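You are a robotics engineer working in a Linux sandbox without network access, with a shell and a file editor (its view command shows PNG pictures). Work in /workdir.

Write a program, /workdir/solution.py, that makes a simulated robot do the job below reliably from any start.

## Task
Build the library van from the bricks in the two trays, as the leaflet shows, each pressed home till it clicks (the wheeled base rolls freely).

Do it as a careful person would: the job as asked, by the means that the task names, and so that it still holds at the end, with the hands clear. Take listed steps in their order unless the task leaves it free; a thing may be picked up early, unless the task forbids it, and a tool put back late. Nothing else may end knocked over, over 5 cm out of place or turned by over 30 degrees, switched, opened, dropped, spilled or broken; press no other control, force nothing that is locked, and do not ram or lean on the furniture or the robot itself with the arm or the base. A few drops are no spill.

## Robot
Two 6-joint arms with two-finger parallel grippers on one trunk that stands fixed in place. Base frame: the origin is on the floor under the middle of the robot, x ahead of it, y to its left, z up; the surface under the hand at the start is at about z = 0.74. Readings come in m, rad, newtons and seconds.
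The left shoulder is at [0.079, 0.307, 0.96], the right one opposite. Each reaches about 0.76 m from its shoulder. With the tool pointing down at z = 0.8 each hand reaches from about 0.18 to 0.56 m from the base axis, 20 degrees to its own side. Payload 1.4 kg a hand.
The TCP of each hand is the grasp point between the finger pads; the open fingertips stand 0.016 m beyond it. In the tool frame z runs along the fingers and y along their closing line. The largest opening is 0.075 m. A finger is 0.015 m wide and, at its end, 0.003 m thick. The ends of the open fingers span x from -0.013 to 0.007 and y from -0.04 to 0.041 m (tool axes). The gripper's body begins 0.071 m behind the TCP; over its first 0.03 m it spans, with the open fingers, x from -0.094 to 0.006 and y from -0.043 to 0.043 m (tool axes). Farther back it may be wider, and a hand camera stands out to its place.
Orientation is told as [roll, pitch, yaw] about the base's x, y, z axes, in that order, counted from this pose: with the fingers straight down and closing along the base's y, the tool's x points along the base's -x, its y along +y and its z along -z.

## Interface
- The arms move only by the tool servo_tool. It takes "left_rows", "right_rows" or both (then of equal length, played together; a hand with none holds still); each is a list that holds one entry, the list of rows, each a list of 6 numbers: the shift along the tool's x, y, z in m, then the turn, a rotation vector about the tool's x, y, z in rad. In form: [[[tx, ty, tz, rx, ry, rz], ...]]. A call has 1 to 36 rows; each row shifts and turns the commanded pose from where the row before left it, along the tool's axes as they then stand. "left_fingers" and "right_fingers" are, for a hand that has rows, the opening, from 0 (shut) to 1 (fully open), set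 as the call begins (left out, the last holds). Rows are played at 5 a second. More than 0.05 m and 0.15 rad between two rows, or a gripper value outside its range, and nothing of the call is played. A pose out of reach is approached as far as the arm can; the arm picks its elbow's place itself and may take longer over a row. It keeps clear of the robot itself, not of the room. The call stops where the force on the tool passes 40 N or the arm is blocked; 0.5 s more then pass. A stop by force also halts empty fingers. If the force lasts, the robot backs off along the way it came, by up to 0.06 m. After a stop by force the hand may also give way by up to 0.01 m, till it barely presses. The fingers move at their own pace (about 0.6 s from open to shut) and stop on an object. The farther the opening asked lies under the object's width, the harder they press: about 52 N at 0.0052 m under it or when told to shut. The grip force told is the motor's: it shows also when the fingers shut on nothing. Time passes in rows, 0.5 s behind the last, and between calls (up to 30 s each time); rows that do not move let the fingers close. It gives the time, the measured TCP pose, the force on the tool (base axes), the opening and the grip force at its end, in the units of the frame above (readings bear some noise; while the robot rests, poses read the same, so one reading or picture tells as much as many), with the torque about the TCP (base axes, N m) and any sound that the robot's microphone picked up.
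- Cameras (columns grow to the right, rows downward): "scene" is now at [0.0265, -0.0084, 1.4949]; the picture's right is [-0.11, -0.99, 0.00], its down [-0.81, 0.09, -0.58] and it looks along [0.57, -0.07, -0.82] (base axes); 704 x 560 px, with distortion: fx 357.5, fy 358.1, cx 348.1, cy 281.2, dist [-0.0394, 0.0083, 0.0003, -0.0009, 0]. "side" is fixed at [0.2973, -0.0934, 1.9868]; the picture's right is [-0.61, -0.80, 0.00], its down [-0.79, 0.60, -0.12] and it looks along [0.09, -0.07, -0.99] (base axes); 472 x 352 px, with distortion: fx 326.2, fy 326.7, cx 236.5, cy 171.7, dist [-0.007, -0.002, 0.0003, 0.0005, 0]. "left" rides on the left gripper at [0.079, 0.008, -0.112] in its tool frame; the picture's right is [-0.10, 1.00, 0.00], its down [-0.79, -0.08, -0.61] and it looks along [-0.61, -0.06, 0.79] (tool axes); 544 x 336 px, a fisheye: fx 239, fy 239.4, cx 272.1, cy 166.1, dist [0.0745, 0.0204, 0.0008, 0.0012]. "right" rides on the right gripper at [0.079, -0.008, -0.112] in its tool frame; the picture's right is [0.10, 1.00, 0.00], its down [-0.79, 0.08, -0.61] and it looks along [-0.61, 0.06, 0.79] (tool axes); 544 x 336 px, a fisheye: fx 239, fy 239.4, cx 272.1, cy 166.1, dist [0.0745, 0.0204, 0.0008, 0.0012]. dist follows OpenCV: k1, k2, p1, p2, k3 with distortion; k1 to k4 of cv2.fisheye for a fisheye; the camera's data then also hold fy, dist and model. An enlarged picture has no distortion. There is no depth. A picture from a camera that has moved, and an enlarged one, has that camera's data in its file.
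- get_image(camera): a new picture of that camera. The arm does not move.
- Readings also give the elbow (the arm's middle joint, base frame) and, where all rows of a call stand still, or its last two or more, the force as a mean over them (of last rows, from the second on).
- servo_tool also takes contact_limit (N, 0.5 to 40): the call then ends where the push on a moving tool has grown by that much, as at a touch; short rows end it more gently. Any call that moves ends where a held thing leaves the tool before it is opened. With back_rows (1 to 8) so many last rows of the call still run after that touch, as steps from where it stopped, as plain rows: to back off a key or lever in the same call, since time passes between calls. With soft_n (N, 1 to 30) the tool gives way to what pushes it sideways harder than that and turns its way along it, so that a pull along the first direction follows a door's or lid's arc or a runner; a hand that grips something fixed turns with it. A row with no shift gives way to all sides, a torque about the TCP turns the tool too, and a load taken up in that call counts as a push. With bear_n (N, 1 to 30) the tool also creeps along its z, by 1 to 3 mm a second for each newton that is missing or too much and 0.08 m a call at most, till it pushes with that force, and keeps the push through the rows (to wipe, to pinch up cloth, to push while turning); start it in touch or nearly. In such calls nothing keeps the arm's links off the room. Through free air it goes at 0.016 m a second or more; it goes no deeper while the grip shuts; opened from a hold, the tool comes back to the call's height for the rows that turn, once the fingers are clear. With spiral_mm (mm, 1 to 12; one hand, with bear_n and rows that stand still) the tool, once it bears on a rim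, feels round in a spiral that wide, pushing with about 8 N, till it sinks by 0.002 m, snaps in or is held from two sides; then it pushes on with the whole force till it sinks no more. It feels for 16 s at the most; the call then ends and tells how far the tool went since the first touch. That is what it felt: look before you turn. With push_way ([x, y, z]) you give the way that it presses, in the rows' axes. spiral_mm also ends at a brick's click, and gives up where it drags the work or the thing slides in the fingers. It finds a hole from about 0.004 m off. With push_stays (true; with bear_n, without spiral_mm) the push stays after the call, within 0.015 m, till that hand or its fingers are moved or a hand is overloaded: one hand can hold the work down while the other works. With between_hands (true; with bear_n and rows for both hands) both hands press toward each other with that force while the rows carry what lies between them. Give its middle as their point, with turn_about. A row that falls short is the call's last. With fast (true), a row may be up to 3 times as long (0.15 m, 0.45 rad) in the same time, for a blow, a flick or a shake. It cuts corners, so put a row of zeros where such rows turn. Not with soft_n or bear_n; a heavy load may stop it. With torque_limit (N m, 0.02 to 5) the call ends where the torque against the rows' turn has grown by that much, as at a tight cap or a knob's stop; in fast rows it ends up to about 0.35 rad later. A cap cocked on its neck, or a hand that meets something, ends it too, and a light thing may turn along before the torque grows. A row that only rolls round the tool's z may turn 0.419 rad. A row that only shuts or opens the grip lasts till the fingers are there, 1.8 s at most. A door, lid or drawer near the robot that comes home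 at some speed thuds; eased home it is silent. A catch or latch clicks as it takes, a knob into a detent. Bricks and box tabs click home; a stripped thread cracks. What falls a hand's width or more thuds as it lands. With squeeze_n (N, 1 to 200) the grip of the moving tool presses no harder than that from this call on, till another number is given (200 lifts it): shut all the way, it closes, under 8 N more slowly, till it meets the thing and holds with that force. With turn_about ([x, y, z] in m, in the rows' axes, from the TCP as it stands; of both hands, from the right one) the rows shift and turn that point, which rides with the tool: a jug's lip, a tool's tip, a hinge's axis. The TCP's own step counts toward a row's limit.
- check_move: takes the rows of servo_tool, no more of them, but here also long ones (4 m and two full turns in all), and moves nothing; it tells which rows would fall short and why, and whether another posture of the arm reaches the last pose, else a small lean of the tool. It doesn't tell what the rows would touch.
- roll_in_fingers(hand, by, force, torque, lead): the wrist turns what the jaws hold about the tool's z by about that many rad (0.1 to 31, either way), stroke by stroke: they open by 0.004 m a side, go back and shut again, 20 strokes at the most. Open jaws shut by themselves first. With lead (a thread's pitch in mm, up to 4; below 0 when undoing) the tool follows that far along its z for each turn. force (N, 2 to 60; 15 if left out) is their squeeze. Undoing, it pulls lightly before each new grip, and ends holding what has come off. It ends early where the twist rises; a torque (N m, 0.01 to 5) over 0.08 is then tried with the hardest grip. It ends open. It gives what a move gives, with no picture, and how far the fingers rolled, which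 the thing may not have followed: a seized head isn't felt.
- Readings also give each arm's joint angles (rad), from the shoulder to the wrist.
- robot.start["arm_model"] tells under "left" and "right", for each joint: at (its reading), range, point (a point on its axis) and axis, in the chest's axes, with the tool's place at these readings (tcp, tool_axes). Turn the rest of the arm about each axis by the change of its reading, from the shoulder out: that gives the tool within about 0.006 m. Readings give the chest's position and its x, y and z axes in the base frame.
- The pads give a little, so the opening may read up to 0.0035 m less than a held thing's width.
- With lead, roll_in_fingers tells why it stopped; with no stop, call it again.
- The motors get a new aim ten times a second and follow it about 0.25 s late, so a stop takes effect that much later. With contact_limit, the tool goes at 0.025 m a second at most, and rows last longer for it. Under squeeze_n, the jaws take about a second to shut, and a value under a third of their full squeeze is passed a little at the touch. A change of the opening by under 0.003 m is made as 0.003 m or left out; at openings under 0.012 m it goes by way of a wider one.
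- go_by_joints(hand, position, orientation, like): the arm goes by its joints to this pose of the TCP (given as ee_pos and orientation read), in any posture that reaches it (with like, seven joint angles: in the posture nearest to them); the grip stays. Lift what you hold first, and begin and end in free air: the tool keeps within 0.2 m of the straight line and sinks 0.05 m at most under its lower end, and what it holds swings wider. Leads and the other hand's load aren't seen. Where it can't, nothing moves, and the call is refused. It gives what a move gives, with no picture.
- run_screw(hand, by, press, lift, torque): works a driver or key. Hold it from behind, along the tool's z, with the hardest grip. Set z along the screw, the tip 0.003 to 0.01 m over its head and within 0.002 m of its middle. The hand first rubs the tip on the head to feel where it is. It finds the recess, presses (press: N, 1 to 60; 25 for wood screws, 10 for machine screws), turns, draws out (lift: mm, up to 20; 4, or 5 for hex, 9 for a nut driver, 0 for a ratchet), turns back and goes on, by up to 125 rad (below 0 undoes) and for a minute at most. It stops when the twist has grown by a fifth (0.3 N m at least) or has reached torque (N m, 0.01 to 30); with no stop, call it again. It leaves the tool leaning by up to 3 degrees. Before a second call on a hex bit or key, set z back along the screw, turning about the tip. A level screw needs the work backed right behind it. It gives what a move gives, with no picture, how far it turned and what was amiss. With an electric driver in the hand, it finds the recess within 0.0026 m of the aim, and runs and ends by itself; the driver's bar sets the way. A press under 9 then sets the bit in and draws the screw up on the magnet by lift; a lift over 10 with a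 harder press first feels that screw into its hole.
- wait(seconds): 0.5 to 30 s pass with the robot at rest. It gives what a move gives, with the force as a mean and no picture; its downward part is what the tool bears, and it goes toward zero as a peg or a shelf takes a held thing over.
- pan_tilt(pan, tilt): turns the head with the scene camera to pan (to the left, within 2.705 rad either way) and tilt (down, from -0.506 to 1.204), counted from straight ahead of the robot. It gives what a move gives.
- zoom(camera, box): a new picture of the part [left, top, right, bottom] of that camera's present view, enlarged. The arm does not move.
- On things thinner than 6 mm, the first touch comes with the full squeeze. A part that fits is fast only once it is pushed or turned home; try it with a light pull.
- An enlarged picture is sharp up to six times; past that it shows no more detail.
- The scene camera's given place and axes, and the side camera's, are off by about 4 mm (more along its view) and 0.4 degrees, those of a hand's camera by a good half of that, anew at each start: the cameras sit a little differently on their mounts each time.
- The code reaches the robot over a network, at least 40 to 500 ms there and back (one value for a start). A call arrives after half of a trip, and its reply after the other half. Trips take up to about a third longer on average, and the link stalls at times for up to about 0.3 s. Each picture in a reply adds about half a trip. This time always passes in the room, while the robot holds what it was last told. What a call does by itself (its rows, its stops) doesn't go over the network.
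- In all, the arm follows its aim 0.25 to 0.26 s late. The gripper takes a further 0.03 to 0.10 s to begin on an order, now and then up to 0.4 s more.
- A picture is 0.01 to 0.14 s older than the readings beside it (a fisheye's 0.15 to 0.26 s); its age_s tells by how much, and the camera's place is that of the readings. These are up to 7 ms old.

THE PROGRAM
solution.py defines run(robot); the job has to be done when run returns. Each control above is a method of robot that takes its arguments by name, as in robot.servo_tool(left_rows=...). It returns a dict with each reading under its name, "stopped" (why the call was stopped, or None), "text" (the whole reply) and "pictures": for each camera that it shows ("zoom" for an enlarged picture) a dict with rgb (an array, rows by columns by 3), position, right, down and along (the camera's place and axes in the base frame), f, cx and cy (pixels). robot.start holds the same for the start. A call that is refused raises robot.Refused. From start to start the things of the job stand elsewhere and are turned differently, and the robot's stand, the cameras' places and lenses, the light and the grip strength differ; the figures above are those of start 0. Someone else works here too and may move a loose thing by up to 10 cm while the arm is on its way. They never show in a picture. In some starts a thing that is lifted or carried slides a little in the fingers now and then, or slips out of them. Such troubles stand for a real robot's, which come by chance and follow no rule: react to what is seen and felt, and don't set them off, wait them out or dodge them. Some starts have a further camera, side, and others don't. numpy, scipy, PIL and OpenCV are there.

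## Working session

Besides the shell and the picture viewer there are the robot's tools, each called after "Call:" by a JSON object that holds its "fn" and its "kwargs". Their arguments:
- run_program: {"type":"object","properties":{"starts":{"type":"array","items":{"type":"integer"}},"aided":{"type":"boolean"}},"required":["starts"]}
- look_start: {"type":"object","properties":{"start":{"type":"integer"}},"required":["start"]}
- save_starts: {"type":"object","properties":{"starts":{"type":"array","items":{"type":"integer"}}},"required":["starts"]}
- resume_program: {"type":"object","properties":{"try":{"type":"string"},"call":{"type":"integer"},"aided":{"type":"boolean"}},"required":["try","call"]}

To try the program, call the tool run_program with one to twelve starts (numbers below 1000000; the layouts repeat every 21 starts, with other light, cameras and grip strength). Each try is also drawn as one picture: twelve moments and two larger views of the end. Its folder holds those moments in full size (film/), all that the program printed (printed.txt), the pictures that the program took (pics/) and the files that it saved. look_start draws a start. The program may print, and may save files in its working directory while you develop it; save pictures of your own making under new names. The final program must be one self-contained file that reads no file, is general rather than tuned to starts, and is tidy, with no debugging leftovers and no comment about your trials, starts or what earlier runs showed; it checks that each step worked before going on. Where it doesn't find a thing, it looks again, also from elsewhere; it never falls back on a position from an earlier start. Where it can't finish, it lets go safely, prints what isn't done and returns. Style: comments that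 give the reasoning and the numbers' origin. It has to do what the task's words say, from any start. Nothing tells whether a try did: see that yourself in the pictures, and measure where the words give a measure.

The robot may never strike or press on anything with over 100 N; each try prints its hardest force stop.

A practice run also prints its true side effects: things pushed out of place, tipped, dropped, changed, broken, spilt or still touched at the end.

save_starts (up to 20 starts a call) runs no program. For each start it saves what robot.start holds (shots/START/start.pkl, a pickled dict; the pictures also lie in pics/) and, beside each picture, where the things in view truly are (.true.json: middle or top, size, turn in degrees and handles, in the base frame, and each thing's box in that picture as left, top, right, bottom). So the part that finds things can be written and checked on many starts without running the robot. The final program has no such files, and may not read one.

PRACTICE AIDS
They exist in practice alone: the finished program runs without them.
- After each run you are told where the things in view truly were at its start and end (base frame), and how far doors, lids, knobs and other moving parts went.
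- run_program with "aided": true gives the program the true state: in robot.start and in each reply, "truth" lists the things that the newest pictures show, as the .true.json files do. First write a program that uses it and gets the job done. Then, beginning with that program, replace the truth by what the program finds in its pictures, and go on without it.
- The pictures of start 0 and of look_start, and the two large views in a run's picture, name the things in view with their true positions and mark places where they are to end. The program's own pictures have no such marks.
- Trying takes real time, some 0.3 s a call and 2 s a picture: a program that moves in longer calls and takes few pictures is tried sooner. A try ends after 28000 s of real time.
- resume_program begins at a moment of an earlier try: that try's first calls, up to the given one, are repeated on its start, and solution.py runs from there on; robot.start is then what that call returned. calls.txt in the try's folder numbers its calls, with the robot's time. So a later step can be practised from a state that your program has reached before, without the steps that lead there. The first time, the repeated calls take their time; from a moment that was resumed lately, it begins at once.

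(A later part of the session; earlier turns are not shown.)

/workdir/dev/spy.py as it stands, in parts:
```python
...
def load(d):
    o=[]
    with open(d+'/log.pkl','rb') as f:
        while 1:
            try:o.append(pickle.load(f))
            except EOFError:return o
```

```bash
cd /workdir && cat src/80_mount.py
```

```text
# ---------------------------------------------------------------------------
# Mounting
# ---------------------------------------------------------------------------

HOVER = 4 * MM          # over the studs' tops, while the part is lined up
TOUCH = 3.8 * MM        # a part's height over its seat where it meets the studs
CATCH = 0.4 * MM        # how far off a part may be and still find the studs
CLUTCH = 3.0            # N that it takes for each stud
HARDEST = 33.0          # N; at 40 the arm stops by itself


class Aim:
    """Where to set a part, given that the pictures may be a little off and where it has missed.

    The pictures err most along the camera's view, which is the tool's x.
    """

    def __init__(self, view):
        steps = np.arange(-1.5, 1.51, 0.1) * MM
        self.errors = np.array(list(itertools.product(steps, steps)))
        along, across = self.errors @ view, self.errors @ (view[1], -view[0])
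        spread = (along / (0.3 * MM)) ** 2 + (across / (0.15 * MM)) ** 2
        self.weights = (1 + spread / 4) ** -3
        self.update()

    def catches(self, spots):
        distance = np.linalg.norm(spots[..., None, :] - self.errors, axis=-1)
        return 1 / (1 + np.exp(np.minimum((distance - CATCH) / (0.07 * MM), 50)))

    def update(self):
        chances = self.catches(self.errors) @ self.weights
        self.spot, self.best = self.errors[chances.argmax()], chances.max()

    def promise(self, spot):
        """The chance at this spot as a share of the best chance."""
        return self.catches(spot) @ self.weights / self.best

    def missed(self, spot):
        self.weights = self.weights * (1 - 0.85 * self.catches(spot))
        self.update()


class Builder(Porter):
    """Sets the parts on the van."""

    def room_to_mount(self, slot, tool, width):
        """Room for the gripper, with the tool at this pose in the slot's frame."""
        tool = self.van.frame @ slot.frame @ tool
        if self.builder.slack(tool) < 0.08:
            return -1.0
        obstacles = Obstacles(self.van.shape.solids.moved(self.van.frame))
        # Beside a plate the tips are level with its seat; it is enough that it gets halfway there.
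        lowest = 2 * MM * slot.kind.startswith("plate")
        return min(obstacles.room(tool @ shift(z=-back), opening)
                   for back in (lowest, 0.015) for opening in (width, min(FULL_OPENING, width + 6 * MM)))

    def grips_to_mount(self, slot):
        """The grips with which a part can go into its slot."""
        grips = []
        for grip in upright_grips(slot.kind):
            room = self.room_to_mount(slot, grip.tool, grip.width)
            if room > 1.2 * MM:
                cost = grip.cost + max(0, 4 - room / MM)
                grips += [Grip(symmetry @ grip.tool, grip.width, cost) for symmetry in symmetries(slot.kind)]
        return sorted(grips, key=lambda grip: grip.cost)

    def hold_will_do(self, slot):
        """Whether the part can go in as it is held; its frame is turned to suit the slot."""
        hand = self.builder
        rooms = [(self.room_to_mount(slot, inverse(hand.hold @ symmetry), hand.opening + MM), hand.hold @ symmetry)
                 for symmetry in symmetries(slot.kind)]
        room, hand.hold = max(rooms, key=lambda pair: min(pair[0], 4 * MM) + MM * hand.slack(
            self.van.frame @ slot.frame @ inverse(pair[1])))
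        note("  will do", room=room * 1e3, upright=float(np.arccos(-hand.hold[2, 2]) / DEG))
        return room > 0.5 * MM and -hand.hold[2, 2] > math.cos(8 * DEG)

    def free_side(self, slot):
        """The way (slot's axes) that leads away from the part's neighbours; nil if it has none."""
        neighbours = self.van.shape.bodies.moved(inverse(slot.frame))
        points = box_points(SHAPES[slot.kind].box.hulls[0], 4 * MM)
        points = points[points[:, 2] > 2 * MM]
        ways = np.array([(x, y, 0) for x in (-1, 0, 1) for y in (-1, 0, 1)])
        blocked = np.array([neighbours.distance(points + 1.5 * MM * way).min() < 0 for way in ways])
        return unit(-ways[blocked].sum(0))

    def measure(self, slot):
        """The held part's pose in its slot's frame, from one picture that shows both."""
        hand, van, shape = self.builder, self.van, SHAPES[slot.kind]
        held = hand.tool @ hand.hold
        around = apply(van.frame @ slot.frame, box_corners((-0.03, -0.03, 0), (0.03, 0.03, 0)))
        picture = hand.look(np.vstack([apply(held, shape.corners), around]), 4 * MM)
        fingers = hand.finger_screens()
        part = refine(picture, shape, held, [0.002] * 3 + [0.008] * 3, 1.2 * MM,
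                      fingers + van.shape.bodies.moved(shift(z=-2 * MM) @ van.frame))
        screens = fingers + shape.solids.moved(part.frame)
        level = flat(*van.frame[:3, 3], yaw_of(van.frame))
        spread = [0.004] * 3 + [0.008, 0.008, 0.03]
        # A stud's inner rim can be taken for its outer one, so the fit starts from several places.
        guesses = [van.frame] + [match for _, match in search(
            picture, van.shape, [shift(z=z * MM) @ van.frame for z in (-1.5, 0, 1.5)], 6 * MM, screens, 0.6 * MM)]
        fit = max((refine(picture, van.shape, guess, spread, 1.5 * MM, screens, level) for guess in guesses),
                  key=lambda fit: fit.score)
        fit = refine(picture, van.shape, fit.frame, spread, 0.8 * MM, screens, level)
        seen = inverse(fit.frame @ slot.frame) @ part.frame
        note("measure", seen=seen, scores=np.array([part.score, fit.score]), van=inverse(van.frame) @ fit.frame,
             force=hand.force, picture=picture, shapes=[(shape, part.frame), (van.shape, fit.frame)],
             screens=[fingers, screens], keep=(slot.kind, len(self.mounted), slot.frame, hand.tool, hand.opening))
        if part.score < 0.18 or fit.score < 0.12:
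            raise Trouble(f"the {hand.held} or the van is not where it was")
        hand.hold, van.frame, van.seen_as = inverse(hand.tool) @ part.frame, fit.frame, None
        return seen

    def rates(self, slot, joints):
        """How each joint shifts and turns the held part, in the slot's axes."""
        hand, axes = self.builder, (self.van.frame @ slot.frame)[:3, :3]
        rates = hand.link.jacobian(hand.true_joints(joints), hand.hold[:3, 3])
        return np.vstack([axes.T @ rates[:3], axes.T @ rates[3:]])

    def come_down(self, slot, away):
        """Bring the part to just over its slot, with the wrist drawn back from the neighbours.

        Gives the ways in which the wrist's joints are to come on from there.
        """
        hand, van = self.builder, self.van
        lean = spin(*np.cross((0, 0, 1), away) * 0.3 * DEG)     # its top must not meet a neighbour first
        height = van.shape.high[2] - slot.frame[2, 3] + 9 * MM
        for attempt in range(4):
            landing = hand.joints_for(van.frame @ slot.frame @ shift(z=TOUCH) @ lean @ inverse(hand.hold))
            rates, ways = self.rates(slot, landing), np.zeros(6)
            ways[WRIST] = np.where(away @ rates[:3, WRIST] > 0, -1, 1)
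            goal = landing - ways * RUN_UP
            goal[SHOULDER] += (HOVER + STUD_HEIGHT - TOUCH) / rates[2, SHOULDER]
            low = hand.tool_at(goal)
            high = shift(z=max(height - HOVER - STUD_HEIGHT, 0.012)) @ low
            if attempt and np.linalg.norm((hand.tool - high)[:2, 3]) < (1 + 0.5 * attempt) * MM:
                break
            hand.poise(high, low)
            self.measure(slot)
        hand.glide(shift(z=low[2, 3] - hand.tool[2, 3]) @ hand.tool, step=0.005)
        return ways

    def line_up(self, slot, ways, aim):
        """Shift the part with the wrist until the shoulder alone would set it on its studs.

        The wrist's joints are the finest, as they are nearest. Each stops up to half
        a millimetre off by chance, so those that are off go back and come again.
        Gives the spot where it will land and its height, or None if it has to come down anew.
        """
        hand = self.builder
        lever = np.linalg.norm(SHAPES[slot.kind].high[:2] - PITCH / 2 + SIDE_GAP)    # of its farthest studs
        for attempt in range(25):
            seen, rates = twist_of(self.measure(slot)), self.rates(slot, hand.joints)
            drop = rates[:, SHOULDER] / rates[2, SHOULDER]
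            landing, rates = seen - drop * (seen[2] - TOUCH), rates - np.outer(drop, rates[2])
            miss, askew = landing - np.r_[aim.spot, 0, 0, 0, 0], abs(landing[5]) * lever > (0.16 + 0.005 * attempt) * MM
            note("  land at", at=pose_of(landing), promise=float(aim.promise(landing[:2])))
            if not askew and aim.promise(landing[:2]) > 0.85 - 0.015 * attempt:
                return landing[:2], seen[2]
            moving, wanted = (WRIST, [0, 1, 5]) if askew else (WRIST[:2], [0, 1])
            change = np.zeros(6)
            change[moving] = -np.linalg.solve(rates[np.ix_(wanted, moving)], miss[wanted])
            if np.linalg.norm((landing + rates @ change)[3:5]) > 1.5 * DEG or seen[2] < STUD_HEIGHT + 1.2 * MM:
                return None
            shifts = np.abs(change) * np.linalg.norm(rates[:2], axis=0)
            again = (ways != 0) if askew else shifts >= min(0.15 * MM, shifts.max())
            hand.settle(hand.joints + change, ways * again)
        return None

    def sink(self, slot, height):
        """Set the held part down and press; whether it has gone over its studs.

        A part that has found them yields to about 2.4 mm over its seat and then
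        drops; one that has missed them stays at 3.4 mm or more.
        """
        hand, least = self.builder, CLUTCH * len(studs_under(slot)) + 3
        hand.touch(hand.hold[:3, 3], height - 3 * MM)
        for force in hand.presses(hand.hold[:3, 3], (least, min(1.5 * least, HARDEST))):
            height = self.measure(slot)[2, 3]
            if height < 1.2 * MM or height > 3.3 * MM:
                break
        hand.relax()
        return height < 2.9 * MM

    def pressing_places(self, slot):
        """(pose in the van's frame, opening) for the fingertips on a part's free studs.

        First over the middle of the studs that hold it, then toward their corners.
        """
        hand, van, places = self.builder, self.van, []
        studs = apply(inverse(slot.frame), van.shape.studs)
        studs = studs[SHAPES[slot.kind].box.distance(studs) < 0]
        studs = studs[studs[:, 2] > 2 * MM] + (0, 0, STUD_HEIGHT)
        obstacles = Obstacles(van.shape.solids)
        middles = {tuple(((a + b) / 2).round(4)) for a in studs for b in studs}
        for middle, yaw, apart in itertools.product(middles, range(0, 360, 90), (PITCH, 0)):
            axes = pose(pointing(yaw * DEG), middle)
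            # A tip lies across one stud, or bridges the gap between two.
            tips = [apply(inverse(axes), studs)[:, :2] - (0, side * apart / 2) for side in (-1, 1)]
            tips = [near[(np.abs(near) < (9 * MM, MM)).all(1), 0] for near in tips]
            tool, opening = slot.frame @ axes @ shift(z=-FINGERTIP), max(0, apart - FINGER[0, 1])
            if (all(len(near) and abs(near.mean()) < MM for near in tips) and hand.slack(van.frame @ tool) > 0.08
                    and obstacles.room(tool @ shift(z=-3 * MM), opening, 0) > 2 * MM):
                roll = abs(hand.joints_for(van.frame @ tool)[5] - hand.joints[5])
                places.append((np.array(middle[:2]), (roll + (apart == 0)) * MM, tool, opening))
        holding = studs_under(slot)[:, :2]
        targets = [holding.mean(0)] + [0.4 * holding.mean(0) + 0.6 * holding[(holding @ way).argmax()]
                                       for way in ((1, 0.9), (-1, -0.9), (1, -0.9), (-1, 0.9))]
        chosen = [np.argmin([np.linalg.norm(middle - target) + cost for middle, cost, *_ in places])
                  for target in targets if places]
        return [places[index][2:] for index in dict.fromkeys(chosen)]

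    def unlatched(self):
        return len(self.mounted) - sum(hand.clicks for hand in self.hands)

    def press_on(self, slot, tool, opening):
        """Press with the fingertips, harder and harder until nothing is left unlatched."""
        hand, van = self.builder, self.van
        note("FINISH", slot=str(slot), at=inverse(slot.frame) @ tool, opening=opening)
        self.travel(hand, hand.joints_for(van.frame @ tool @ shift(z=-0.022)), opening)
        for attempt in range(4):
            self.locate(hand, van, 6 * MM)
            miss = (inverse(van.frame @ tool) @ hand.tool)[:3, 3]
            note("  over", miss=miss * 1e3)
            if miss[2] > -0.016 and np.abs(miss[:2]).max() < (1.2 + 0.4 * attempt) * MM:
                break
            hand.poise(van.frame @ tool @ shift(z=-0.009), van.frame @ tool)
        hand.glide(van.frame @ tool, step=0.004, free=False)
        hand.touch((0, 0, FINGERTIP), 0)
        # Behind an axle, more than this would tip the van up.
        hardest = HARDEST if abs(tool[0, 3]) < AXLE else 24
        least = min(CLUTCH * len(studs_under(slot)) + 3, hardest - 4)
        for _ in hand.presses((0, 0, FINGERTIP), (least, (least + hardest) / 2, hardest)):
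            if self.unlatched() <= 0:
                break
        hand.relax()
        hand.glide(hand.tool @ shift(z=-0.022))

    def latch(self):
        """Press on the mounted parts, the newest first, until each has clicked.

        A part that is held is mostly a little tilted and goes down without
        latching. Under the fingertips it is free to lie flat.
        """
        for age, slot in enumerate(reversed(self.mounted)):
            if self.unlatched() > 0:
                for tool, opening in self.pressing_places(slot)[:1 if age else None]:
                    if self.unlatched() > 0:
                        self.press_on(slot, tool, opening)
        note("LATCHED", left=self.unlatched())
        self.builder.clicks += self.unlatched()

    def mount(self, slot):
        hand, van, part = self.builder, self.van, self.builder.held
        note("MOUNT", slot=str(slot))
        above = van.frame @ slot.frame @ shift(z=van.shape.high[2] - slot.frame[2, 3] + 0.025)
        self.travel(hand, hand.joints_for(above @ inverse(hand.hold)))
        self.check_hold(hand)
        self.locate(hand, van, 0.012)
        away, aim, ways = self.free_side(slot), Aim(unit(hand.hold[0, :2])), None
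        for _ in range(14):
            if ways is None:
                ways = self.come_down(slot, away)
            lined_up = self.line_up(slot, ways, aim)
            if lined_up is None:
                hand.glide(shift(z=van.shape.high[2] - slot.frame[2, 3] + 3 * MM) @ hand.tool)
                ways = None
                continue
            spot, height = lined_up
            if self.sink(slot, height):
                break
            note("MISSED", spot=spot * 1e3)
            aim.missed(spot)
            hand.follow(joint_path(hand.joints, hand.joints + np.eye(6)[SHOULDER] * (HOVER + MM)
                                   / self.rates(slot, hand.joints)[2, SHOULDER]))
        else:
            raise Trouble(f"the {part} does not find its studs")
        note("SEATED", seen=self.measure(slot), spot=spot * 1e3, view=hand.hold[0, :2])
        self.parts.remove(part)
        self.mounted.append(slot)
        van.shape = van.shape.joined(part.shape, slot.frame)
        self.let_go(hand, hand.opening + 8 * MM)
        self.locate(hand, van, 8 * MM)
        self.latch()

    def advance(self, slot):
        """One move toward having the slot filled."""
        hand, grips = self.builder, self.grips_to_mount(slot)
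        parts = [part for part in self.parts if (part.colour, part.kind) == (slot.colour, slot.kind)]
        if not parts or not grips:
            raise Trouble(f"no {slot.colour} {slot.kind} is to be seen" if grips else f"the {slot} is out of reach")
        ways = [(*way, part) for part in parts
                for way in itertools.islice(self.ways_to_take(part, [hand], grips, self.obstacles(part)), 4)]
        if ways:
            _, _, grip, part = min(ways, key=lambda way: way[0])
            self.pick(hand, part, grip)
            return self.mount(slot) if self.hold_will_do(slot) else self.set_aside(hand, grips)
        part = min(parts, key=lambda part: min(hand.link.reach(part.middle) for hand in self.hands))
        self.bring(part, lambda obstacles: self.places_for_builder(part, grips, obstacles), grips)
```

```bash
cd /workdir && cat src/30_vision.py src/35_survey.py
```

```text
# ---------------------------------------------------------------------------
# Fitting a model to a picture
# ---------------------------------------------------------------------------

class Picture:
    """An enlarged (so undistorted) picture, with the camera's pose in the base frame."""

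    def __init__(self, data, camera=None):
        self.rgb = np.asarray(data["rgb"])
        self.f, self.centre = data["f"], np.array([data["cx"], data["cy"]])
        self.size = np.array(self.rgb.shape[1::-1])
        self.camera = camera_pose(data) if camera is None else camera
        self.smooth = cv2.GaussianBlur(self.rgb.astype(np.float32), (0, 0), 1.0)
        self.slopes = [cv2.Sobel(self.smooth, cv2.CV_32F, 1 - axis, axis, scale=1 / 8) for axis in (0, 1)]
        # What counts as a faint edge: well above the grain, and less where it is dark.
        grain = np.median(np.abs(self.slopes[0][::3, ::3]))
        light = cv2.blur(self.smooth.mean(2), (7, 7))
        self.faint = (1.0 + 4 * grain) * (0.35 + light / 220)
        self.fields = {}

    @property
    def eye(self):
        return self.camera[:3, 3]

    def cut_out(self, cut):
        """The part [rows, columns] as a picture of its own."""
        other = copy.copy(self)
        other.rgb, other.smooth, other.faint = self.rgb[cut], self.smooth[cut], self.faint[cut]
        other.slopes, other.fields = [slope[cut] for slope in self.slopes], {}
        other.centre = self.centre - (cut[1].start, cut[0].start)
        other.size = np.array(other.rgb.shape[1::-1])
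        return other

    def project(self, points):
        """Pixels and depths of base-frame points."""
        local = apply(inverse(self.camera), points)
        depth = np.maximum(local[..., 2:], 1e-3)
        return self.f * local[..., :2] / depth + self.centre, depth[..., 0]

    def on_level(self, pixels, height):
        """Where the rays of these pixels meet a level plane."""
        pixels = np.asarray(pixels, float)
        rays = np.concatenate([(pixels - self.centre) / self.f, np.ones_like(pixels[..., :1])], -1)
        rays = rays @ self.camera[:3, :3].T
        return self.eye + rays * (height - self.eye[2]) / rays[..., 2:]

    def holds(self, pixels, margin=2):
        return ((pixels > margin) & (pixels < self.size - 1 - margin)).all(-1)

    def scale_at(self, point):
        """Pixels per metre there."""
        return self.f / self.project(point)[1]

    def sample(self, image, pixels):
        pixels = np.asarray(pixels, np.float32)
        grid = pixels.reshape(len(pixels), -1, 2)
        found = cv2.remap(image, grid, None, cv2.INTER_LINEAR, borderMode=cv2.BORDER_REPLICATE)
        return found.reshape(pixels.shape[:-1] + image.shape[2:])

    def edges_across(self, pixels, normals, reach):
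        """Offsets and weights (0 to 1) of all edges that cross each short search line."""
        steps = np.arange(-reach - 1, reach + 2)
        spots = pixels[:, None] + steps[:, None] * normals[:, None]
        gx, gy = (self.sample(slope, spots) for slope in self.slopes)
        nx, ny = normals[:, 0, None, None], normals[:, 1, None, None]
        across = np.sqrt(((gx * nx + gy * ny) ** 2).mean(2))
        along = np.sqrt(((gx * ny - gy * nx) ** 2).mean(2))
        before, here, after = across[:, :-2], across[:, 1:-1], across[:, 2:]
        peak = (here > before) & (here >= after)
        offsets = steps[1:-1] + np.where(peak, 0.5 * (before - after) / (before - 2 * here + after - 1e-9), 0)
        faint = self.sample(self.faint, spots[:, 1:-1])
        clear = np.maximum(here - 1.5 * along[:, 1:-1], 0) ** 2
        return offsets, peak * clear / (here ** 2 + faint ** 2)

    def direction_field(self, shrink):
        """Edge direction (doubled angle) times certainty, at a coarser scale."""
        if shrink not in self.fields:
            small = cv2.resize(self.smooth, None, fx=1 / shrink, fy=1 / shrink, interpolation=cv2.INTER_AREA)
            faint = cv2.resize(self.faint, small.shape[1::-1], interpolation=cv2.INTER_AREA)
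            gx, gy = (cv2.Sobel(small, cv2.CV_32F, 1 - axis, axis, scale=1 / 8) for axis in (0, 1))
            xx, yy, xy = (gx * gx).mean(2), (gy * gy).mean(2), (gx * gy).mean(2)
            norm = xx + yy + (faint * (1 + 0.5 * shrink)) ** 2
            self.fields[shrink] = np.dstack([(xx - yy) / norm, 2 * xy / norm])
        return self.fields[shrink]


def camera_pose(data):
    return axes_pose([data[axis] for axis in ("right", "down", "along")], data["position"])


def visible_edges(picture, shape, frame, screens=None):
    """The model's edge points that neither it nor the screens (base frame) hide."""
    edges = shape.seen_from(apply(inverse(frame), picture.eye))
    if screens is not None:
        edges = edges[~screens.hide(apply(frame, edges[:, :3]), picture.eye, grow=0.7 * MM)]
    return edges


def trace(picture, edges, frame):
    """Pixels of edge points and the edges' normals in the picture."""
    pixels = picture.project(apply(frame, edges[:, :3]))[0]
    tangents = picture.project(apply(frame, edges[:, :3] + 1e-4 * edges[:, 3:]))[0] - pixels
    tangents /= np.linalg.norm(tangents, axis=1)[:, None] + 1e-12
    return pixels, tangents[:, ::-1] * (1, -1)


def search(picture, shape, guesses, reach, screens=None, cell=0.9 * MM, lying=True):
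    """Slide each guess over the picture; give (score, pose) of its best match, best first.

    A match scores the agreement of the edges' directions, which averages to
    nothing over clutter. The pose is moved along the level it is lying on, or
    else square to the line of sight.
    """
    scale = picture.scale_at(apply(guesses[0], shape.middle))
    shrink = max(1, round(scale * cell))
    span = int(reach * scale / shrink) + 1
    field = cv2.copyMakeBorder(picture.direction_field(shrink), *[2 * span] * 4, cv2.BORDER_CONSTANT)
    windows = np.lib.stride_tricks.sliding_window_view(field, (2 * span + 1, 2 * span + 1), (0, 1))
    matches = []
    for guess in guesses:
        edges = visible_edges(picture, shape, guess, screens)
        edges = edges[np.linspace(0, len(edges) - 1, min(len(edges), 400)).astype(int)]
        pixels, normals = trace(picture, edges, guess)
        cells = np.rint((pixels + 0.5) / shrink - 0.5).astype(int) + span
        inside = ((cells >= 0) & (cells < windows.shape[1::-1])).all(1)
        if inside.sum() < 12:
            continue
        nx, ny = normals[inside].T
        wanted = np.stack([nx * nx - ny * ny, 2 * nx * ny], 1).astype(np.float32)
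        scores = np.tensordot(wanted, windows[cells[inside, 1], cells[inside, 0]], 2) / len(edges)
        row, column = np.unravel_index(scores.argmax(), scores.shape)
        middle = apply(guess, shape.middle)
        pixel = picture.project(middle)[0] + (np.array([column, row]) - span) * shrink
        ray = picture.camera[:3, :3] @ np.r_[(pixel - picture.centre) / picture.f, 1]
        normal = guess[:3, upright_axis(guess)] if lying else ray
        spot = picture.eye + ray * ((middle - picture.eye) @ normal) / (ray @ normal)
        matches.append((float(scores.max()), pose(position=spot - middle) @ guess))
    return sorted(matches, key=lambda match: -match[0])


class Fit:
    """A fitted pose, the share of the model's edge points found there, and how many there are."""

    def __init__(self, frame, score=0.0, count=0):
        self.frame, self.score, self.count = frame, score, count


def lying_spread(frame, sideways, height, tilt, yaw):
    """The spread, for refine, of something that lies on a level."""
    upright = np.arange(3) == upright_axis(frame)
    return np.r_[np.where(upright, height, sideways), np.where(upright, yaw, tilt)]


def refine(picture, shape, guess, spread, reach=2 * MM, screens=None, prior=None):
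    """Pull the model's edges onto the picture's.

    spread: how far the pose may be from the prior (default: the guess), as three
    shifts and three turns in the model's axes. Every edge near a model point
    pulls on it, inside a window that narrows step by step.
    """
    frame, prior = guess, guess if prior is None else prior
    stiffness = np.diag(1 / np.asarray(spread, float) ** 2)
    widest = max(2.0, reach * picture.scale_at(apply(guess, shape.middle)))
    for stage, window in enumerate((widest, max(2.0, widest / 2), 2.0)):
        if stage != 1:
            edges = visible_edges(picture, shape, frame, screens)
        pixels, normals = trace(picture, edges, frame)
        inside = picture.holds(pixels)
        if inside.sum() < 12:
            return Fit(guess)
        points, pixels, normals = edges[inside, :3], pixels[inside], normals[inside]
        offsets, weights = picture.edges_across(pixels, normals, int(window) + 2)
        # How each point moves along its normal when the pose changes.
        local = inverse(picture.camera) @ frame
        x, y, z = apply(local, points).T
        nx, ny = normals.T
        pull = np.stack([nx, ny, -(nx * x + ny * y) / z], 1) * (picture.f / z)[:, None] @ local[:3, :3]
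        rates = np.hstack([pull, np.cross(points, pull)])
        away, change = twist_of(inverse(prior) @ frame), np.zeros(6)
        for width in np.geomspace(window / 2, max(0.8, window / 5), 7):
            near = weights * np.exp(-0.5 * ((offsets - (rates @ change)[:, None]) / width) ** 2)
            total = near.sum(1)
            targets = (near * offsets).sum(1) / (total + 1e-9)
            # Neighbouring points err alike, so each counts as thrice as vague as the window.
            trust = total / (total + 0.3) / (3 * width) ** 2
            normal = rates.T @ (rates * trust[:, None]) + stiffness
            change = np.linalg.solve(normal, rates.T @ (trust * targets) - stiffness @ away)
        frame = frame @ pose_of(change)
    return Fit(frame, float(near.max(1).mean()), len(points))


# ---------------------------------------------------------------------------
# Finding the things on the table with the scene camera
# ---------------------------------------------------------------------------

TABLE = 0.74                        # height of the table, as the task gives it
TRAY_FLOOR, TRAY_RIM_TOP, TRAY_RIM = 6 * MM, 13 * MM, 6 * MM

# Hue (degrees) of each plastic with the table as grey, and the least saturation:
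# the warm ones have to stand out from the wood of the trays' rims.
HUES = {"red": (2, 0.65), "orange": (24, 0.7), "yellow": (41, 0.7), "green": (139, 0.45),
        "teal": (176, 0.35), "blue": (219, 0.5), "purple": (268, 0.4)}


def lens_pixels(data, local):
    """Where points, in the camera's axes, fall in its plain (distorted) picture."""
    local = np.asarray(local, float)
    off_axis = np.hypot(local[..., 0], local[..., 1]) + 1e-9
    if data["model"] == "fisheye":
        radius, terms = np.arctan2(off_axis, local[..., 2]), data["dist"]
    else:
        radius, terms = off_axis / local[..., 2], data["dist"][:2]
    radius = radius * (1 + sum(k * radius ** (2 * i + 2) for i, k in enumerate(terms)))
    return local[..., :2] * (radius / off_axis)[..., None] * (data["f"], data["fy"]) + (data["cx"], data["cy"])


def stitch(tiles):
    """Enlarged pictures of one camera at rest as one picture, blended where they overlap."""
    f = float(np.median([tile["f"] for tile in tiles]))
    corners = np.array([(-tile["cx"] / tile["f"], -tile["cy"] / tile["f"]) for tile in tiles]) * f
    extents = np.array([np.array(tile["rgb"].shape[1::-1]) * f / tile["f"] for tile in tiles])
    origin = corners.min(0)
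    size = tuple(int(n) for n in (corners + extents).max(0) - origin)
    total, weight = np.zeros(size[::-1] + (3,), np.float32), np.zeros(size[::-1], np.float32)
    for tile, corner in zip(tiles, corners):
        place = np.c_[np.eye(2) * f / tile["f"], corner - origin]
        inward = [np.minimum(np.arange(n), np.arange(n)[::-1]) for n in tile["rgb"].shape[:2]]
        share = cv2.warpAffine(np.minimum.outer(*inward).astype(np.float32), place, size)
        total += share[..., None] * cv2.warpAffine(tile["rgb"].astype(np.float32), place, size,
                                                   flags=cv2.INTER_CUBIC, borderMode=cv2.BORDER_REPLICATE)
        weight += share
    rgb = (total / (weight[..., None] + 1e-6)).clip(0, 255).astype(np.uint8)
    return dict(tiles[0], rgb=rgb, f=f, cx=-origin[0], cy=-origin[1])


def disc(diameter):
    return cv2.getStructuringElement(cv2.MORPH_ELLIPSE, (int(diameter) | 1,) * 2)


def morph(mask, operation, diameter):
    return cv2.morphologyEx(mask.astype(np.uint8), operation, disc(diameter)) > 0


def table_grey(colours):
    """The table's colour among colours from the table and the trays: their less red half."""
    colours = colours.reshape(-1, 3)
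    redness = colours[:, 0] / (colours.sum(1) + 1)
    return np.median(colours[redness <= np.median(redness)], 0)


def hue_saturation_value(image, grey):
    return cv2.split(cv2.cvtColor((image / grey).astype(np.float32), cv2.COLOR_RGB2HSV))


def hue_gap(hue, other):
    return np.abs((hue - other + 180) % 360 - 180)


def colour_masks(image, grey):
    hue, saturation, value = hue_saturation_value(image, grey)
    nearest = np.argmin([hue_gap(hue, h) for h, _ in HUES.values()], 0)
    masks = {name: (nearest == i) & (hue_gap(hue, h) < 25) & (saturation > least) & (value > 0.2)
             for i, (name, (h, least)) in enumerate(HUES.items())}
    masks["black"] = (value < 0.33) & ~np.any(list(masks.values()), 0)
    return masks


class Furniture:
    """The table's front edge, the trays and the leaflet, from a plain scene picture."""

    STEP = 2 * MM

    def __init__(self, data):
        xs, ys = np.arange(0.14, 0.92, self.STEP), np.arange(-0.85, 0.85, self.STEP)
        self.origin = np.array([xs[0], ys[0]])
        x, y = np.meshgrid(xs, ys, indexing="ij")

        def from_above(height):
            local = apply(inverse(camera_pose(data)), np.dstack([x, y, np.full_like(x, height)]))
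            return cv2.remap(cv2.GaussianBlur(data["rgb"].astype(np.float32), (0, 0), 0.7),
                             lens_pixels(data, local).astype(np.float32), None, cv2.INTER_LINEAR)

        view = from_above(TABLE)
        grey = table_grey(view[(x > 0.32) & (x < 0.66) & (np.abs(y) < 0.45)])
        hue, saturation, value = hue_saturation_value(view, grey)
        # The floor and the table's edge band are wood: walk from the robot until the wood ends.
        wood = (saturation > 0.25) | (value < 0.5)
        self.front = float(xs[np.argmax(wood[:, np.abs(ys) < 0.3].mean(1) < 0.35)])

        # The table's sides are the two edges, about 1.2 m apart, that run all the way back from there.
        step = np.abs(np.roll(view, 2, 1) - np.roll(view, -2, 1)).max(2)[(xs > self.front + 0.01) & (xs < 0.8)]
        lines = np.sqrt(np.percentile(step, 30, axis=0)) * (np.abs(ys) < 0.83)
        pairs = np.add.outer(lines, lines) * (np.abs(ys - ys[:, None] - 1.2) < 0.03)
        self.sides = ys[list(np.unravel_index(pairs.argmax(), pairs.shape))]

        # The leaflet is the one wide thing behind the parts that is brighter than the table.
        paper = morph((value > 1.08 * np.median(value[(x > 0.6) & (np.abs(y) < 0.4) & (x < 0.7)]))
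                      & (x > 0.6) & (np.abs(y) < 0.42) & (saturation < 0.25) & (hue_gap(hue, 350) > 25),
                      cv2.MORPH_CLOSE, 5)
        self.leaflet = self.near_edge(paper, value)

        hue, saturation, value = hue_saturation_value(from_above(TABLE + TRAY_RIM_TOP), grey)
        tray = ((hue_gap(hue, 350) < 25) & (saturation > 0.08) | (hue_gap(hue, 30) < 20) & (saturation > 0.25))
        tray = morph(tray & self.on_table(x, y, 0.01) & (x > self.front + 0.02), cv2.MORPH_CLOSE, 3)
        self.trays = [self.rectangle_in(tray & (side * y > -0.05)) for side in (1, -1)]
        self.trays = [tray for tray in self.trays if tray is not None]
        self.solids = self.make_solids()

    def largest(self, mask, narrowest):
        """Outline points (base frame) of the largest patch, without holes and narrow outgrowths."""
        filled = np.zeros(mask.shape, np.uint8)
        cv2.drawContours(filled, cv2.findContours(mask.astype(np.uint8), cv2.RETR_EXTERNAL,
                                                  cv2.CHAIN_APPROX_NONE)[0], -1, 1, -1)
        outlines = cv2.findContours(morph(filled, cv2.MORPH_OPEN, narrowest / self.STEP).astype(np.uint8),
                                    cv2.RETR_EXTERNAL, cv2.CHAIN_APPROX_NONE)[0]
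        if not outlines:
            return None
        return max(outlines, key=cv2.contourArea)[:, 0, ::-1] * self.STEP + self.origin

    def near_edge(self, mask, value):
        """The two ends of the leaflet's foot: a line through the mask's near side, as far as an edge runs there."""
        outline = self.largest(mask, 0.05)
        if outline is None:
            return None
        ys = np.linspace(outline[:, 1].min() + 0.06, outline[:, 1].max() - 0.06, 15)
        xs = np.array([outline[np.abs(outline[:, 1] - y) < 2 * self.STEP, 0].min() for y in ys])
        slope = np.median((xs[7:] - xs[:-7]) / (ys[7:] - ys[:-7]))
        crossing, middle = np.median(xs - slope * ys), ys.mean()
        ys = middle + np.arange(-0.36, 0.36, self.STEP)
        cells = np.rint((np.c_[crossing + slope * ys, ys] - self.origin) / self.STEP).astype(int)
        across = value[np.clip(cells[:, :1] + np.arange(-5, 6), 0, len(value) - 1), cells[:, 1:]]
        edge = morph(np.ptp(across, axis=1)[None] > 0.06, cv2.MORPH_CLOSE, 7)[0] | (np.abs(ys - middle) < 0.07)
        run = np.cumsum(~edge)
        ends = ys[run == run[len(ys) // 2]][[0, -1]]
        return np.c_[crossing + slope * ends, ends]

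    def rectangle_in(self, mask):
        """Pose and half sizes of a tray. Medians of its sides ignore bricks that touch it."""
        outline = self.largest(mask, 0.06)
        if outline is None:
            return None
        middle = (outline.min(0) + outline.max(0)) / 2

        def sides(yaw):
            local = (outline - middle) @ turn((0, 0, yaw))[:2, :2]
            axis = np.abs(local / np.abs(local).max(0)).argmax(1)
            groups = [local[(axis == a) & (sign * local[:, a] > 0), a] for a in (0, 1) for sign in (-1, 1)]
            places = np.array([np.median(group) for group in groups])
            return sum(np.minimum(np.abs(g - p), 4 * MM).sum() for g, p in zip(groups, places)), places

        yaw = min(np.arange(-45, 45, 0.5) * DEG, key=lambda yaw: sides(yaw)[0])
        places = sides(yaw)[1].reshape(2, 2)
        return flat(*middle, TABLE, yaw) @ shift(*places.mean(1)), np.ptp(places, axis=1) / 2 + self.STEP / 2

    def make_solids(self):
        hulls = []
        for frame, (x, y) in self.trays:
            rims = (((-x, -y), (TRAY_RIM - x, y)), ((x - TRAY_RIM, -y), (x, y)),
                    ((-x, -y), (x, TRAY_RIM - y)), ((-x, y - TRAY_RIM), (x, y)))
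            hulls += [apply(frame, box_corners((*low, -0.02), (*high, TRAY_RIM_TOP))) for low, high in rims]
        if self.leaflet is not None:
            hulls.append([(x + back, y, TABLE + z) for x, y in self.leaflet
                          for back, z in ((0, -0.02), (0.05, 0.3), (0.15, 0.3), (0.15, -0.02))])
        return Solids(hulls)

    def level(self, point):
        """Height of what lies under this point: the table or a tray's floor."""
        inside = any((np.abs(apply(inverse(frame), np.r_[point[:2], TABLE])[:2]) < half).all()
                     for frame, half in self.trays)
        return TABLE + inside * TRAY_FLOOR

    def on_table(self, x, y, margin):
        return (x > self.front + margin) & (x < 0.8) & (y > self.sides[0] + margin) & (y < self.sides[1] - margin)

    def on_leaflet(self, x, y):
        """Mask of the points of the table that lie behind the leaflet's foot."""
        if self.leaflet is None:
            return np.zeros(np.shape(x), bool)
        (x0, y0), (x1, y1) = self.leaflet
        return (x > np.interp(y, (y0, y1), (x0, x1)) - 6 * MM) & (y > y0 - 0.01) & (y < y1 + 0.01)

    def settled(self, shape, frame):
        """The pose in which a part near this one lies flat on what is under it."""
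        axis = upright_axis(frame)
        rotation = turn_onto(frame[:3, axis] * np.sign(frame[2, axis]), (0, 0, 1)) @ frame[:3, :3]
        height = self.level(apply(frame, shape.middle)) - (shape.corners @ rotation[2]).min()
        return pose(rotation, (*frame[:2, 3], height))


def silhouette(picture, shape, frame, grow=0):
    """Mask of the picture that the shape covers."""
    mask = np.zeros(picture.rgb.shape[:2], np.uint8)
    for hull in shape.solids.hulls:
        outline = cv2.convexHull(np.rint(picture.project(apply(frame, hull))[0]).astype(np.int32))
        cv2.fillConvexPoly(mask, outline, 1)
        if grow:
            cv2.polylines(mask, [outline], True, 1, 2 * grow)
    return mask > 0


class Part:
    """A loose thing as last seen."""

    def __init__(self, colour, kind, frame=np.eye(4), shape=None):
        self.colour, self.kind, self.frame, self.shape = colour, kind, frame, shape or SHAPES[kind]
        self.evidence = 0.0     # how clearly the scene camera showed it
        self.seen_as = None     # what ties a hand's sightings of it together

    def __str__(self):
        return f"{self.colour} {self.kind}"

    @property
    def middle(self):
        return apply(self.frame, self.shape.middle)

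    def overlaps(self, other):
        inner = box_points(self.shape.middle + (self.shape.box.hulls[0] - self.shape.middle) * 0.75, 5 * MM)
        return other.shape.box.distance(apply(inverse(other.frame) @ self.frame, inner)).min() < -MM


def distinct_yaws(model):
    """The yaws that differ to the eye, as closely as the part's size needs."""
    upright = model.frame[2, 2] > 0.9
    span = 360 // len(symmetries(model.kind)) if upright and model.shape is SHAPES[model.kind] else 360
    size = max(model.shape.high - model.shape.low)
    return np.arange(0, span, 15 if size < 0.025 else 9 if size < 0.05 else 6 if size < 0.1 else 4) * DEG


def matches_near(picture, mask, models, pixel, reach, furniture):
    """Parts like these models (which give a kind and how it lies) around a pixel of a colour's mask."""
    for model in models:
        shape = model.shape
        lying = furniture.settled(shape, shift(*picture.on_level(pixel, TABLE + 0.015)) @ model.frame)
        middle = apply(lying, shape.middle)
        spot = picture.on_level(pixel, middle[2])
        guesses = [flat(*spot, yaw) @ shift(*-middle) @ lying for yaw in distinct_yaws(model)]
        for _, guess in search(picture, shape, guesses, reach, cell=1.3 * MM)[:3]:
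            guess = furniture.settled(shape, guess)
            fit = refine(picture, shape, guess, lying_spread(guess, 0.01, 0.0005, 0.005, 0.2), 2.5 * MM)
            if fit.count:
                part = Part(model.colour, model.kind, fit.frame, shape)
                filled = mask[silhouette(picture, shape, fit.frame)].mean()
                # Edges found count for a model and edges missed against it, so a
                # small part does not win by fitting a piece of a large one.
                part.evidence = fit.count * (fit.score * min(1.0, filled / 0.8) - 0.2)
                part.score = fit.score
                yield part


def best_set(candidates, wanted):
    """Of these candidates, those with most evidence that neither overlap nor are more than is wanted."""
    distinct = []
    for part in sorted(candidates, key=lambda part: -part.evidence):
        if not any(other.kind == part.kind and np.linalg.norm(other.middle - part.middle) < 5 * MM
                   for other in distinct):
            distinct.append(part)

    def best(rest, wanted):
        rest = [part for part in rest if part.kind in wanted]
        if not rest:
            return []
        first, still_wanted = rest[0], list(wanted)
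        still_wanted.remove(first.kind)
        apart = [part for part in rest[1:] if not clashes[id(first), id(part)]]
        return max([first] + best(apart, still_wanted), best(rest[1:], wanted),
                   key=lambda parts: sum(part.evidence for part in parts))

    distinct = distinct[:18]
    clashes = {(id(a), id(b)): a.overlaps(b) or b.overlaps(a) for a, b in itertools.combinations(distinct, 2)}
    return best(distinct, wanted)


class Overview:
    """The scene camera's enlarged view of the table, sorted by colours."""

    def __init__(self, picture, furniture):
        self.picture, self.furniture = picture, furniture
        pixels = np.dstack(np.meshgrid(*(np.arange(n, dtype=np.float32) for n in picture.size)))
        x, y, _ = cv2.split(picture.on_level(pixels, TABLE))
        self.open = furniture.on_table(x, y, -0.004) & ~furniture.on_leaflet(x, y)
        grey = table_grey(picture.smooth[self.open & (x > 0.32) & (x < 0.66) & (np.abs(y) < 0.45)][::50])
        self.colours = colour_masks(picture.smooth, grey)
        # White parts hardly differ from the table in colour, but they are full of edges.
        _, saturation, value = hue_saturation_value(picture.smooth, grey)
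        coloured = np.any(list(self.colours.values()), 0) | (saturation > 0.28)
        steep = np.sqrt((picture.slopes[0] ** 2 + picture.slopes[1] ** 2).mean(2)) > 1.3 * picture.faint
        edgy = morph(steep & self.open & ~morph(coloured, cv2.MORPH_DILATE, 9), cv2.MORPH_CLOSE, 19)
        self.seeds = dict(self.colours, white=morph(edgy, cv2.MORPH_OPEN, 9),
                          black=morph(morph(self.colours["black"], cv2.MORPH_CLOSE, 9), cv2.MORPH_OPEN, 11))
        self.colours["white"] = ~coloured & (value > 0.6)
        self.colours["black"] = self.colours["black"] | coloured | edgy     # the base gets built on

    def candidates(self, models):
        """All that looks like one of these models, which are of one colour."""
        picture, colour, found = self.picture, models[0].colour, []
        rest = morph(self.seeds[colour] & self.open, cv2.MORPH_OPEN, 3)
        for _ in range(30):
            # The thickest patch that is left comes first.
            density = cv2.blur(rest.astype(np.float32), (41, 41))
            pixel = np.array(cv2.minMaxLoc(cv2.blur(density, (21, 21)))[3])
            scale = picture.scale_at(picture.on_level(pixel, TABLE))
            if density.max() * 41 ** 2 < 110 * (MM * scale) ** 2:
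                break
            reach = 0.07 if colour == "black" else 0.03
            half = int((reach + max(max(model.shape.high - model.shape.low) for model in models) * 0.7) * scale)
            corner = np.maximum(pixel - half, 0)
            cut = np.s_[corner[1]:pixel[1] + half, corner[0]:pixel[0] + half]
            detail = picture.cut_out(cut)
            parts = [part for part in matches_near(detail, self.colours[colour][cut], models,
                                                   pixel - corner, reach, self.furniture)
                     if part.evidence > 5 and self.furniture.on_table(*part.middle[:2], 0)
                     and not self.furniture.on_leaflet(*part.middle[:2])]
            found += parts
            before = rest[cut].sum()
            for part in sorted(parts, key=lambda part: -part.evidence)[:1]:
                rest[cut] &= ~silhouette(detail, part.shape, part.frame, grow=5)
            if before - rest[cut].sum() < 100:
                rest = cv2.circle(rest.astype(np.uint8), tuple(map(int, pixel)), 32, 0, -1) > 0
        return found

    def find(self, wanted):
        """The wanted parts (models, one for each), as far as they are found. They get masked out."""
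        parts = []
        for colour in sorted({model.colour for model in wanted}, key=lambda colour: colour == "white"):
            models = [model for model in wanted if model.colour == colour]
            found = best_set(self.candidates(list({model.kind: model for model in models}.values())),
                             [model.kind for model in models])
            for part in found:
                self.open &= ~silhouette(self.picture, part.shape, part.frame)
            parts += found
        return parts
```

```bash
cd /workdir && cat dev/lib.py dev/go.py dev/gox.py dev/ed.py dev/pr.py; cat solution.py; ls runs dev
```

```text
import glob as _g
for _f in sorted(_g.glob('/workdir/src/*.py')): exec(compile(open(_f).read(),_f,'exec'))
np.set_printoptions(precision=3,suppress=True,linewidth=170)
import os as _os
_N=[0];SPY=[None];VERBOSE=[True]
def _ts(T):
    t=twist_of(T);return '['+' '.join('%.1f'%v for v in np.r_[t[:3]*1e3,t[3:]/DEG])+']'
def note(tag,picture=None,shapes=(),screens=None,keep=None,**k):
    n=SPY[0].n if SPY[0] else 0
    if keep is not None:
        with open('keep.pkl','ab') as o: _pk.dump(dict(n=n,tag=tag,keep=keep,k=k,camera=picture.camera,frames=[f for _,f in shapes]),o)
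    def f(v):
        if isinstance(v,np.ndarray): return _ts(v) if v.shape==(4,4) else '['+' '.join('%.3g'%x for x in v.ravel())+']'
        return '%.3g'%v if isinstance(v,float) else str(v)
    with open('notes.txt','a') as o: print(n,tag,*[f'{a}={f(v)}' for a,v in k.items()],file=o)
    if picture is not None:
        _os.makedirs('fits',exist_ok=True);im=picture.rgb[:,:,::-1].copy()
        for i,(shape,frame) in enumerate(shapes):
            e=visible_edges(picture,shape,frame,screens[i] if isinstance(screens,list) else screens)
            for u in picture.project(apply(frame,e[:,:3]))[0]:
                if abs(u).max()<5000: cv2.circle(im,(int(u[0]*16),int(u[1]*16)),12,[(0,0,255),(255,0,255),(255,100,0)][i%3],-1,cv2.LINE_AA,4)
        for c,w in(((255,255,255),3),((0,0,0),1)): cv2.putText(im,f'{n} {tag}',(4,16),0,.55,c,w,cv2.LINE_AA)
        _N[0]+=1;cv2.imwrite(f'fits/{n:04d}.jpg',im,[cv2.IMWRITE_JPEG_QUALITY,80])
import pickle as _pk,time as _time
STOP_AFTER=[99];T0=_time.time()
class Enough(Exception): pass
_SLOTS=[s for st in LEAFLET for s in st]
def checkpoint(job):
    n=SPY[0].n;_os.makedirs('ck',exist_ok=True)
    idx=lambda p: None if p is None else job.parts.index(p)
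    S=dict(hands=[{k:v for k,v in h.__dict__.items() if k not in('robot','held')} for h in job.hands],held=[idx(h.held) for h in job.hands],
        parts=job.parts,van=idx(job.van),furniture=job.furniture,mounted=[_SLOTS.index(s) for s in job.mounted],site=job.site,builder=job.builder and job.hands.index(job.builder),n=n,
        rest={k:v for k,v in job.__dict__.items() if k not in('robot','hands','parts','van','furniture','mounted','site','builder')})
    _pk.dump(S,open(f'ck/{n:04d}.pkl','wb'));note('ck',real=int(_time.time()-T0),cpu=int(_time.process_time()),mounted=len(job.mounted))
    if len(job.mounted)>=STOP_AFTER[0]: raise Enough()
def restore(robot,path,start):
    S=_pk.load(open(path,'rb'));robot.start=_pk.load(open(f'/workdir/shots/{start%21}/start.pkl','rb'))
    job=Job(robot);job.parts=S['parts'];job.van=job.parts[S['van']];job.furniture=S['furniture'];job.mounted=[_SLOTS[i] for i in S['mounted']];job.site=S['site']
    for h,d,i in zip(job.hands,S['hands'],S['held']): h.__dict__.update(d);h.held=None if i is None else job.parts[i]
    for p in job.parts: p.shape=SHAPES[p.kind]
    for s in job.mounted: job.van.shape=job.van.shape.joined(SHAPES[s.kind],s.frame)
    job.builder=None if S['builder'] is None else job.hands[S['builder']];job.__dict__.update(S['rest']);robot.n=S['n']
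    return job
import sys
# usage: go.py stop_after [try call start]
stop=sys.argv[1]
body="Job(robot)" if len(sys.argv)<3 else f"restore(robot,'/workdir/runs/{sys.argv[2]}/ck/{int(sys.argv[3]):04d}.pkl',{sys.argv[2].split('start')[1]})"
open('/workdir/solution.py','w').write(f'''import os;os.environ["OMP_NUM_THREADS"]=os.environ["OPENBLAS_NUM_THREADS"]="1"
import sys; sys.path.insert(0,'/workdir/dev')
from lib import *
from spy import Spy
def run(robot):
    cv2.setNumThreads(1)
    robot=Spy(robot);SPY[0]=robot;STOP_AFTER[0]={stop}
    try: {body}.work()
    except Enough: pass
''')
import sys
# usage: gox.py module try call
m,t,c=sys.argv[1:4]
open('/workdir/solution.py','w').write(f'''import os;os.environ["OMP_NUM_THREADS"]=os.environ["OPENBLAS_NUM_THREADS"]="1"
import sys; sys.path.insert(0,'/workdir/dev')
from lib import *
from spy import Spy
import {m}
def run(robot):
    cv2.setNumThreads(1)
    robot=Spy(robot);SPY[0]=robot
    {m}.go(restore(robot,'/workdir/runs/{t}/ck/{int(c):04d}.pkl',{t.split('start')[1]}))
''')
def sub(p,*pairs):
    p='/workdir/src/'+p;s=open(p).read()
    for a,b in zip(pairs[::2],pairs[1::2]):
        assert s.count(a)==1,(p,a,s.count(a))
        s=s.replace(a,b)
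    open(p,'w').write(s)
def between(p,start,end,new):
    p='/workdir/src/'+p;s=open(p).read()
    assert s.count(start)==1,(p,start,s.count(start))
    i=s.index(start);j=len(s) if end is None else s.index(end,i+1)
    open(p,'w').write(s[:i]+new+s[j:])
import sys,re
for d in sys.argv[1:]:
    print('==',d);row=''
    for l in open(d+'/notes.txt'):
        w=l.split();n=w[0];t=w[1]
        if t=='MOUNT':
            if row: print(row)
            row='%s %s:'%(n,l.split('slot=')[1].strip().replace('brick ','').replace(' at ',''));pressed=False
        elif t=='press': row+=' %.0fN'%float(l.split()[-1].strip(']'));pressed=True
        elif t=='measure' and row and pressed:
            v=re.search(r'seen=\[([^]]*)\]',l)[1].split();row+='(%s %s %s)'%tuple(v[:3]);pressed=False
        elif t=='HEARD': row+=' *'+l.split('what=')[1].strip().replace('click','C').replace('pop','POP').replace(', ','')
        elif t=='MISSED': row+=' MISS'
        elif t=='SEATED': row+=' |'+n
        elif t=='FINISH': row+=' F'+('' if l.split('slot=')[1].split(' at')[0].replace('brick ','') in row.split(':')[0] else '['+l.split('slot=')[1].split(' at')[0]+']')
        elif t=='LATCHED': row+=' ='+l.split('left=')[1].strip()
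        elif t in('TROUBLE','STOPPED'): row+='\n   !! '+l.strip()[:130]
        if t not in('press','HEARD','measure'): pressed=False
    print(row)
import os;os.environ["OMP_NUM_THREADS"]=os.environ["OPENBLAS_NUM_THREADS"]="1"
import sys; sys.path.insert(0,'/workdir/dev')
from lib import *
import pickle
def run(robot):
    job=Job(robot)
    for h in job.hands: job.park(h)
    out=[];rng=np.random.default_rng(0)
    for h in job.hands[::-1]:
        s=1 if h.name=='right' else -1
        n=0
        while n<(260 if s>0 else 120):
            if rng.random()<.7: x,y=rng.uniform(.22,.45),s*rng.uniform(-.05,.3)
            else: x,y=rng.uniform(.2,.36),s*rng.uniform(-.65,0)
            T=pose(pointing(rng.uniform(0,2*np.pi),rng.choice([0,0,0,25,40,-15])*DEG),(x,y,rng.choice([.76,.76,.82,.9])))
            q=h.link.solve(T)
            if h.link.slack(q)<0.04: continue
            n+=1
            path=np.linspace(h.aim,q,13);P=[h.link.forward(p) for p in path]
            rows=[[float(v) for v in twist_of(inverse(a)@b)] for a,b in zip(P,P[1:])]
            r=robot.check_move(**{h.name+'_rows':[rows]})
            out.append((h.name,T,q,r['text']))
    pickle.dump(out,open('probe.pkl','wb'))
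dev:
__pycache__
a10.py
a11.py
a12.py
a13.py
a2.py
a3.py
a4.py
a5.py
a6.py
a7.py
a8.py
a9.py
b3.png
b5.png
c1.pkl
c1.py
c2.py
c3.pkl
c3.py
c4.py
c5.py
c6.py
c7.py
e1.py
e10.py
e11.py
e12.py
e13.py
e14.py
e15.py
e16.py
e17.py
e18.py
e19.py
e2.py
e3.py
e4.py
e5.py
e6.py
e7.py
e8.py
e9.py
ed.py
f1.py
f2.py
go.py
gox.py
h.py
kin0.py
lib.py
m1.png
m2.png
mont.py
p1.py
plot.py
pr.py
r9.py
s1.py
s2.py
s3.py
spy.py
src_v1
t1.py
t2.py
t3.py
t4.py
util.py
x1.py

runs:
002_start0
003_start0
004_start1
004_start4
005_start0
005_start1
005_start3
005_start5
005_start6
005_start8
006_start0
007_start0
007_start5
007_start7
008_start5
009_start5
010_start13
010_start9
011_start9
012_start9
013_start9
014_start9
015_start9
016_start9
017_start9
018_start0
019_start0
019_start21
020_start0
021_start0
022_start1
023_start1
023_start2
023_start3
023_start5
024_start3
025_start3
025_start7
026_start3
```

```bash
cd /workdir && cat > dev/t5.py <<'E'
from lib import *
import pickle,collections,re
D=pickle.load(open('/workdir/runs/026_start3/probe.pkl','rb'))
c=collections.Counter(re.sub(r'[-\d.]+','#',t)[:260] for _,_,_,t in D)
for k,v in c.most_common(12): print(v,k)
E
cd dev && python t5.py; cat spy.py
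```

```text
332 every row is in reach
22 right hand would fall short: row # (row #: the arm would meet the robot's body; short by # m and # rad; no clear posture reaches the last pose from here; it does with the tool turned by [#, #, #] rad about the base axes)
10 left hand would fall short: row # (row #: the arm would meet the robot's body; short by # m and # rad; no clear posture reaches the last pose from here; it does with the tool turned by [#, #, #] rad about the base axes)
3 right hand would fall short: row #, #, # (row #: the arm would meet the robot's body; short by # m and # rad; no clear posture reaches the last pose from here)
3 right hand would fall short: row #, # (row #: the arm would meet the robot's body; short by # m and # rad; no clear posture reaches the last pose from here)
3 left hand would fall short: row #, #, # (row #: the arm would meet the robot's body; short by # m and # rad; no clear posture reaches the last pose from here; it does with the tool turned by [#, #, #] rad about the base axes)
2 right hand would fall short: row #, #, # (row #: the arm would meet the robot's body; short by # m and # rad; no clear posture reaches the last pose from here; it does with the tool turned by [#, #, #] rad about the base axes)
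2 right hand would fall short: row #, # (row #: the arm would meet the robot's body; short by # m and # rad; no clear posture reaches the last pose from here; it does with the tool turned by [#, #, #] rad about the base axes)
2 right hand would fall short: row # (row #: the arm would meet the robot's body; short by # m and # rad; no clear posture reaches the last pose from here)
1 left hand would fall short: row #, # (row #: the arm would meet the robot's body; short by # m and # rad; no clear posture reaches the last pose from here; it does with the tool turned by [#, #, #] rad about the base axes)
"""dev only: logs every call and reply"""
import pickle,time,numpy as np
class Spy:
    def __init__(s,robot):
        s._r=robot;s.start=robot.start;s.Refused=robot.Refused;s.log=[];s._f=open('log.pkl','ab');s.n=0
        s._put(('start',{},s._strip(robot.start)))
    def _strip(s,r):
        o={k:v for k,v in r.items() if k!='pictures'}
        o['pictures']={c:{k:v for k,v in p.items() if k!='rgb'} for c,p in r.get('pictures',{}).items()}
        return o
    def _put(s,x): pickle.dump(x,s._f);s._f.flush()
    def note(s,tag,**k): s._put(('note',tag,k))
    def __getattr__(s,name):
        f=getattr(s._r,name)
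        def g(**k):
            s.n+=1
            r=f(**k);s.last=r;s._put((name,k,s._strip(r)));return r
        return g
def load(d):
    o=[]
    with open(d+'/log.pkl','rb') as f:
        while 1:
            try:o.append(pickle.load(f))
            except EOFError:return o
```

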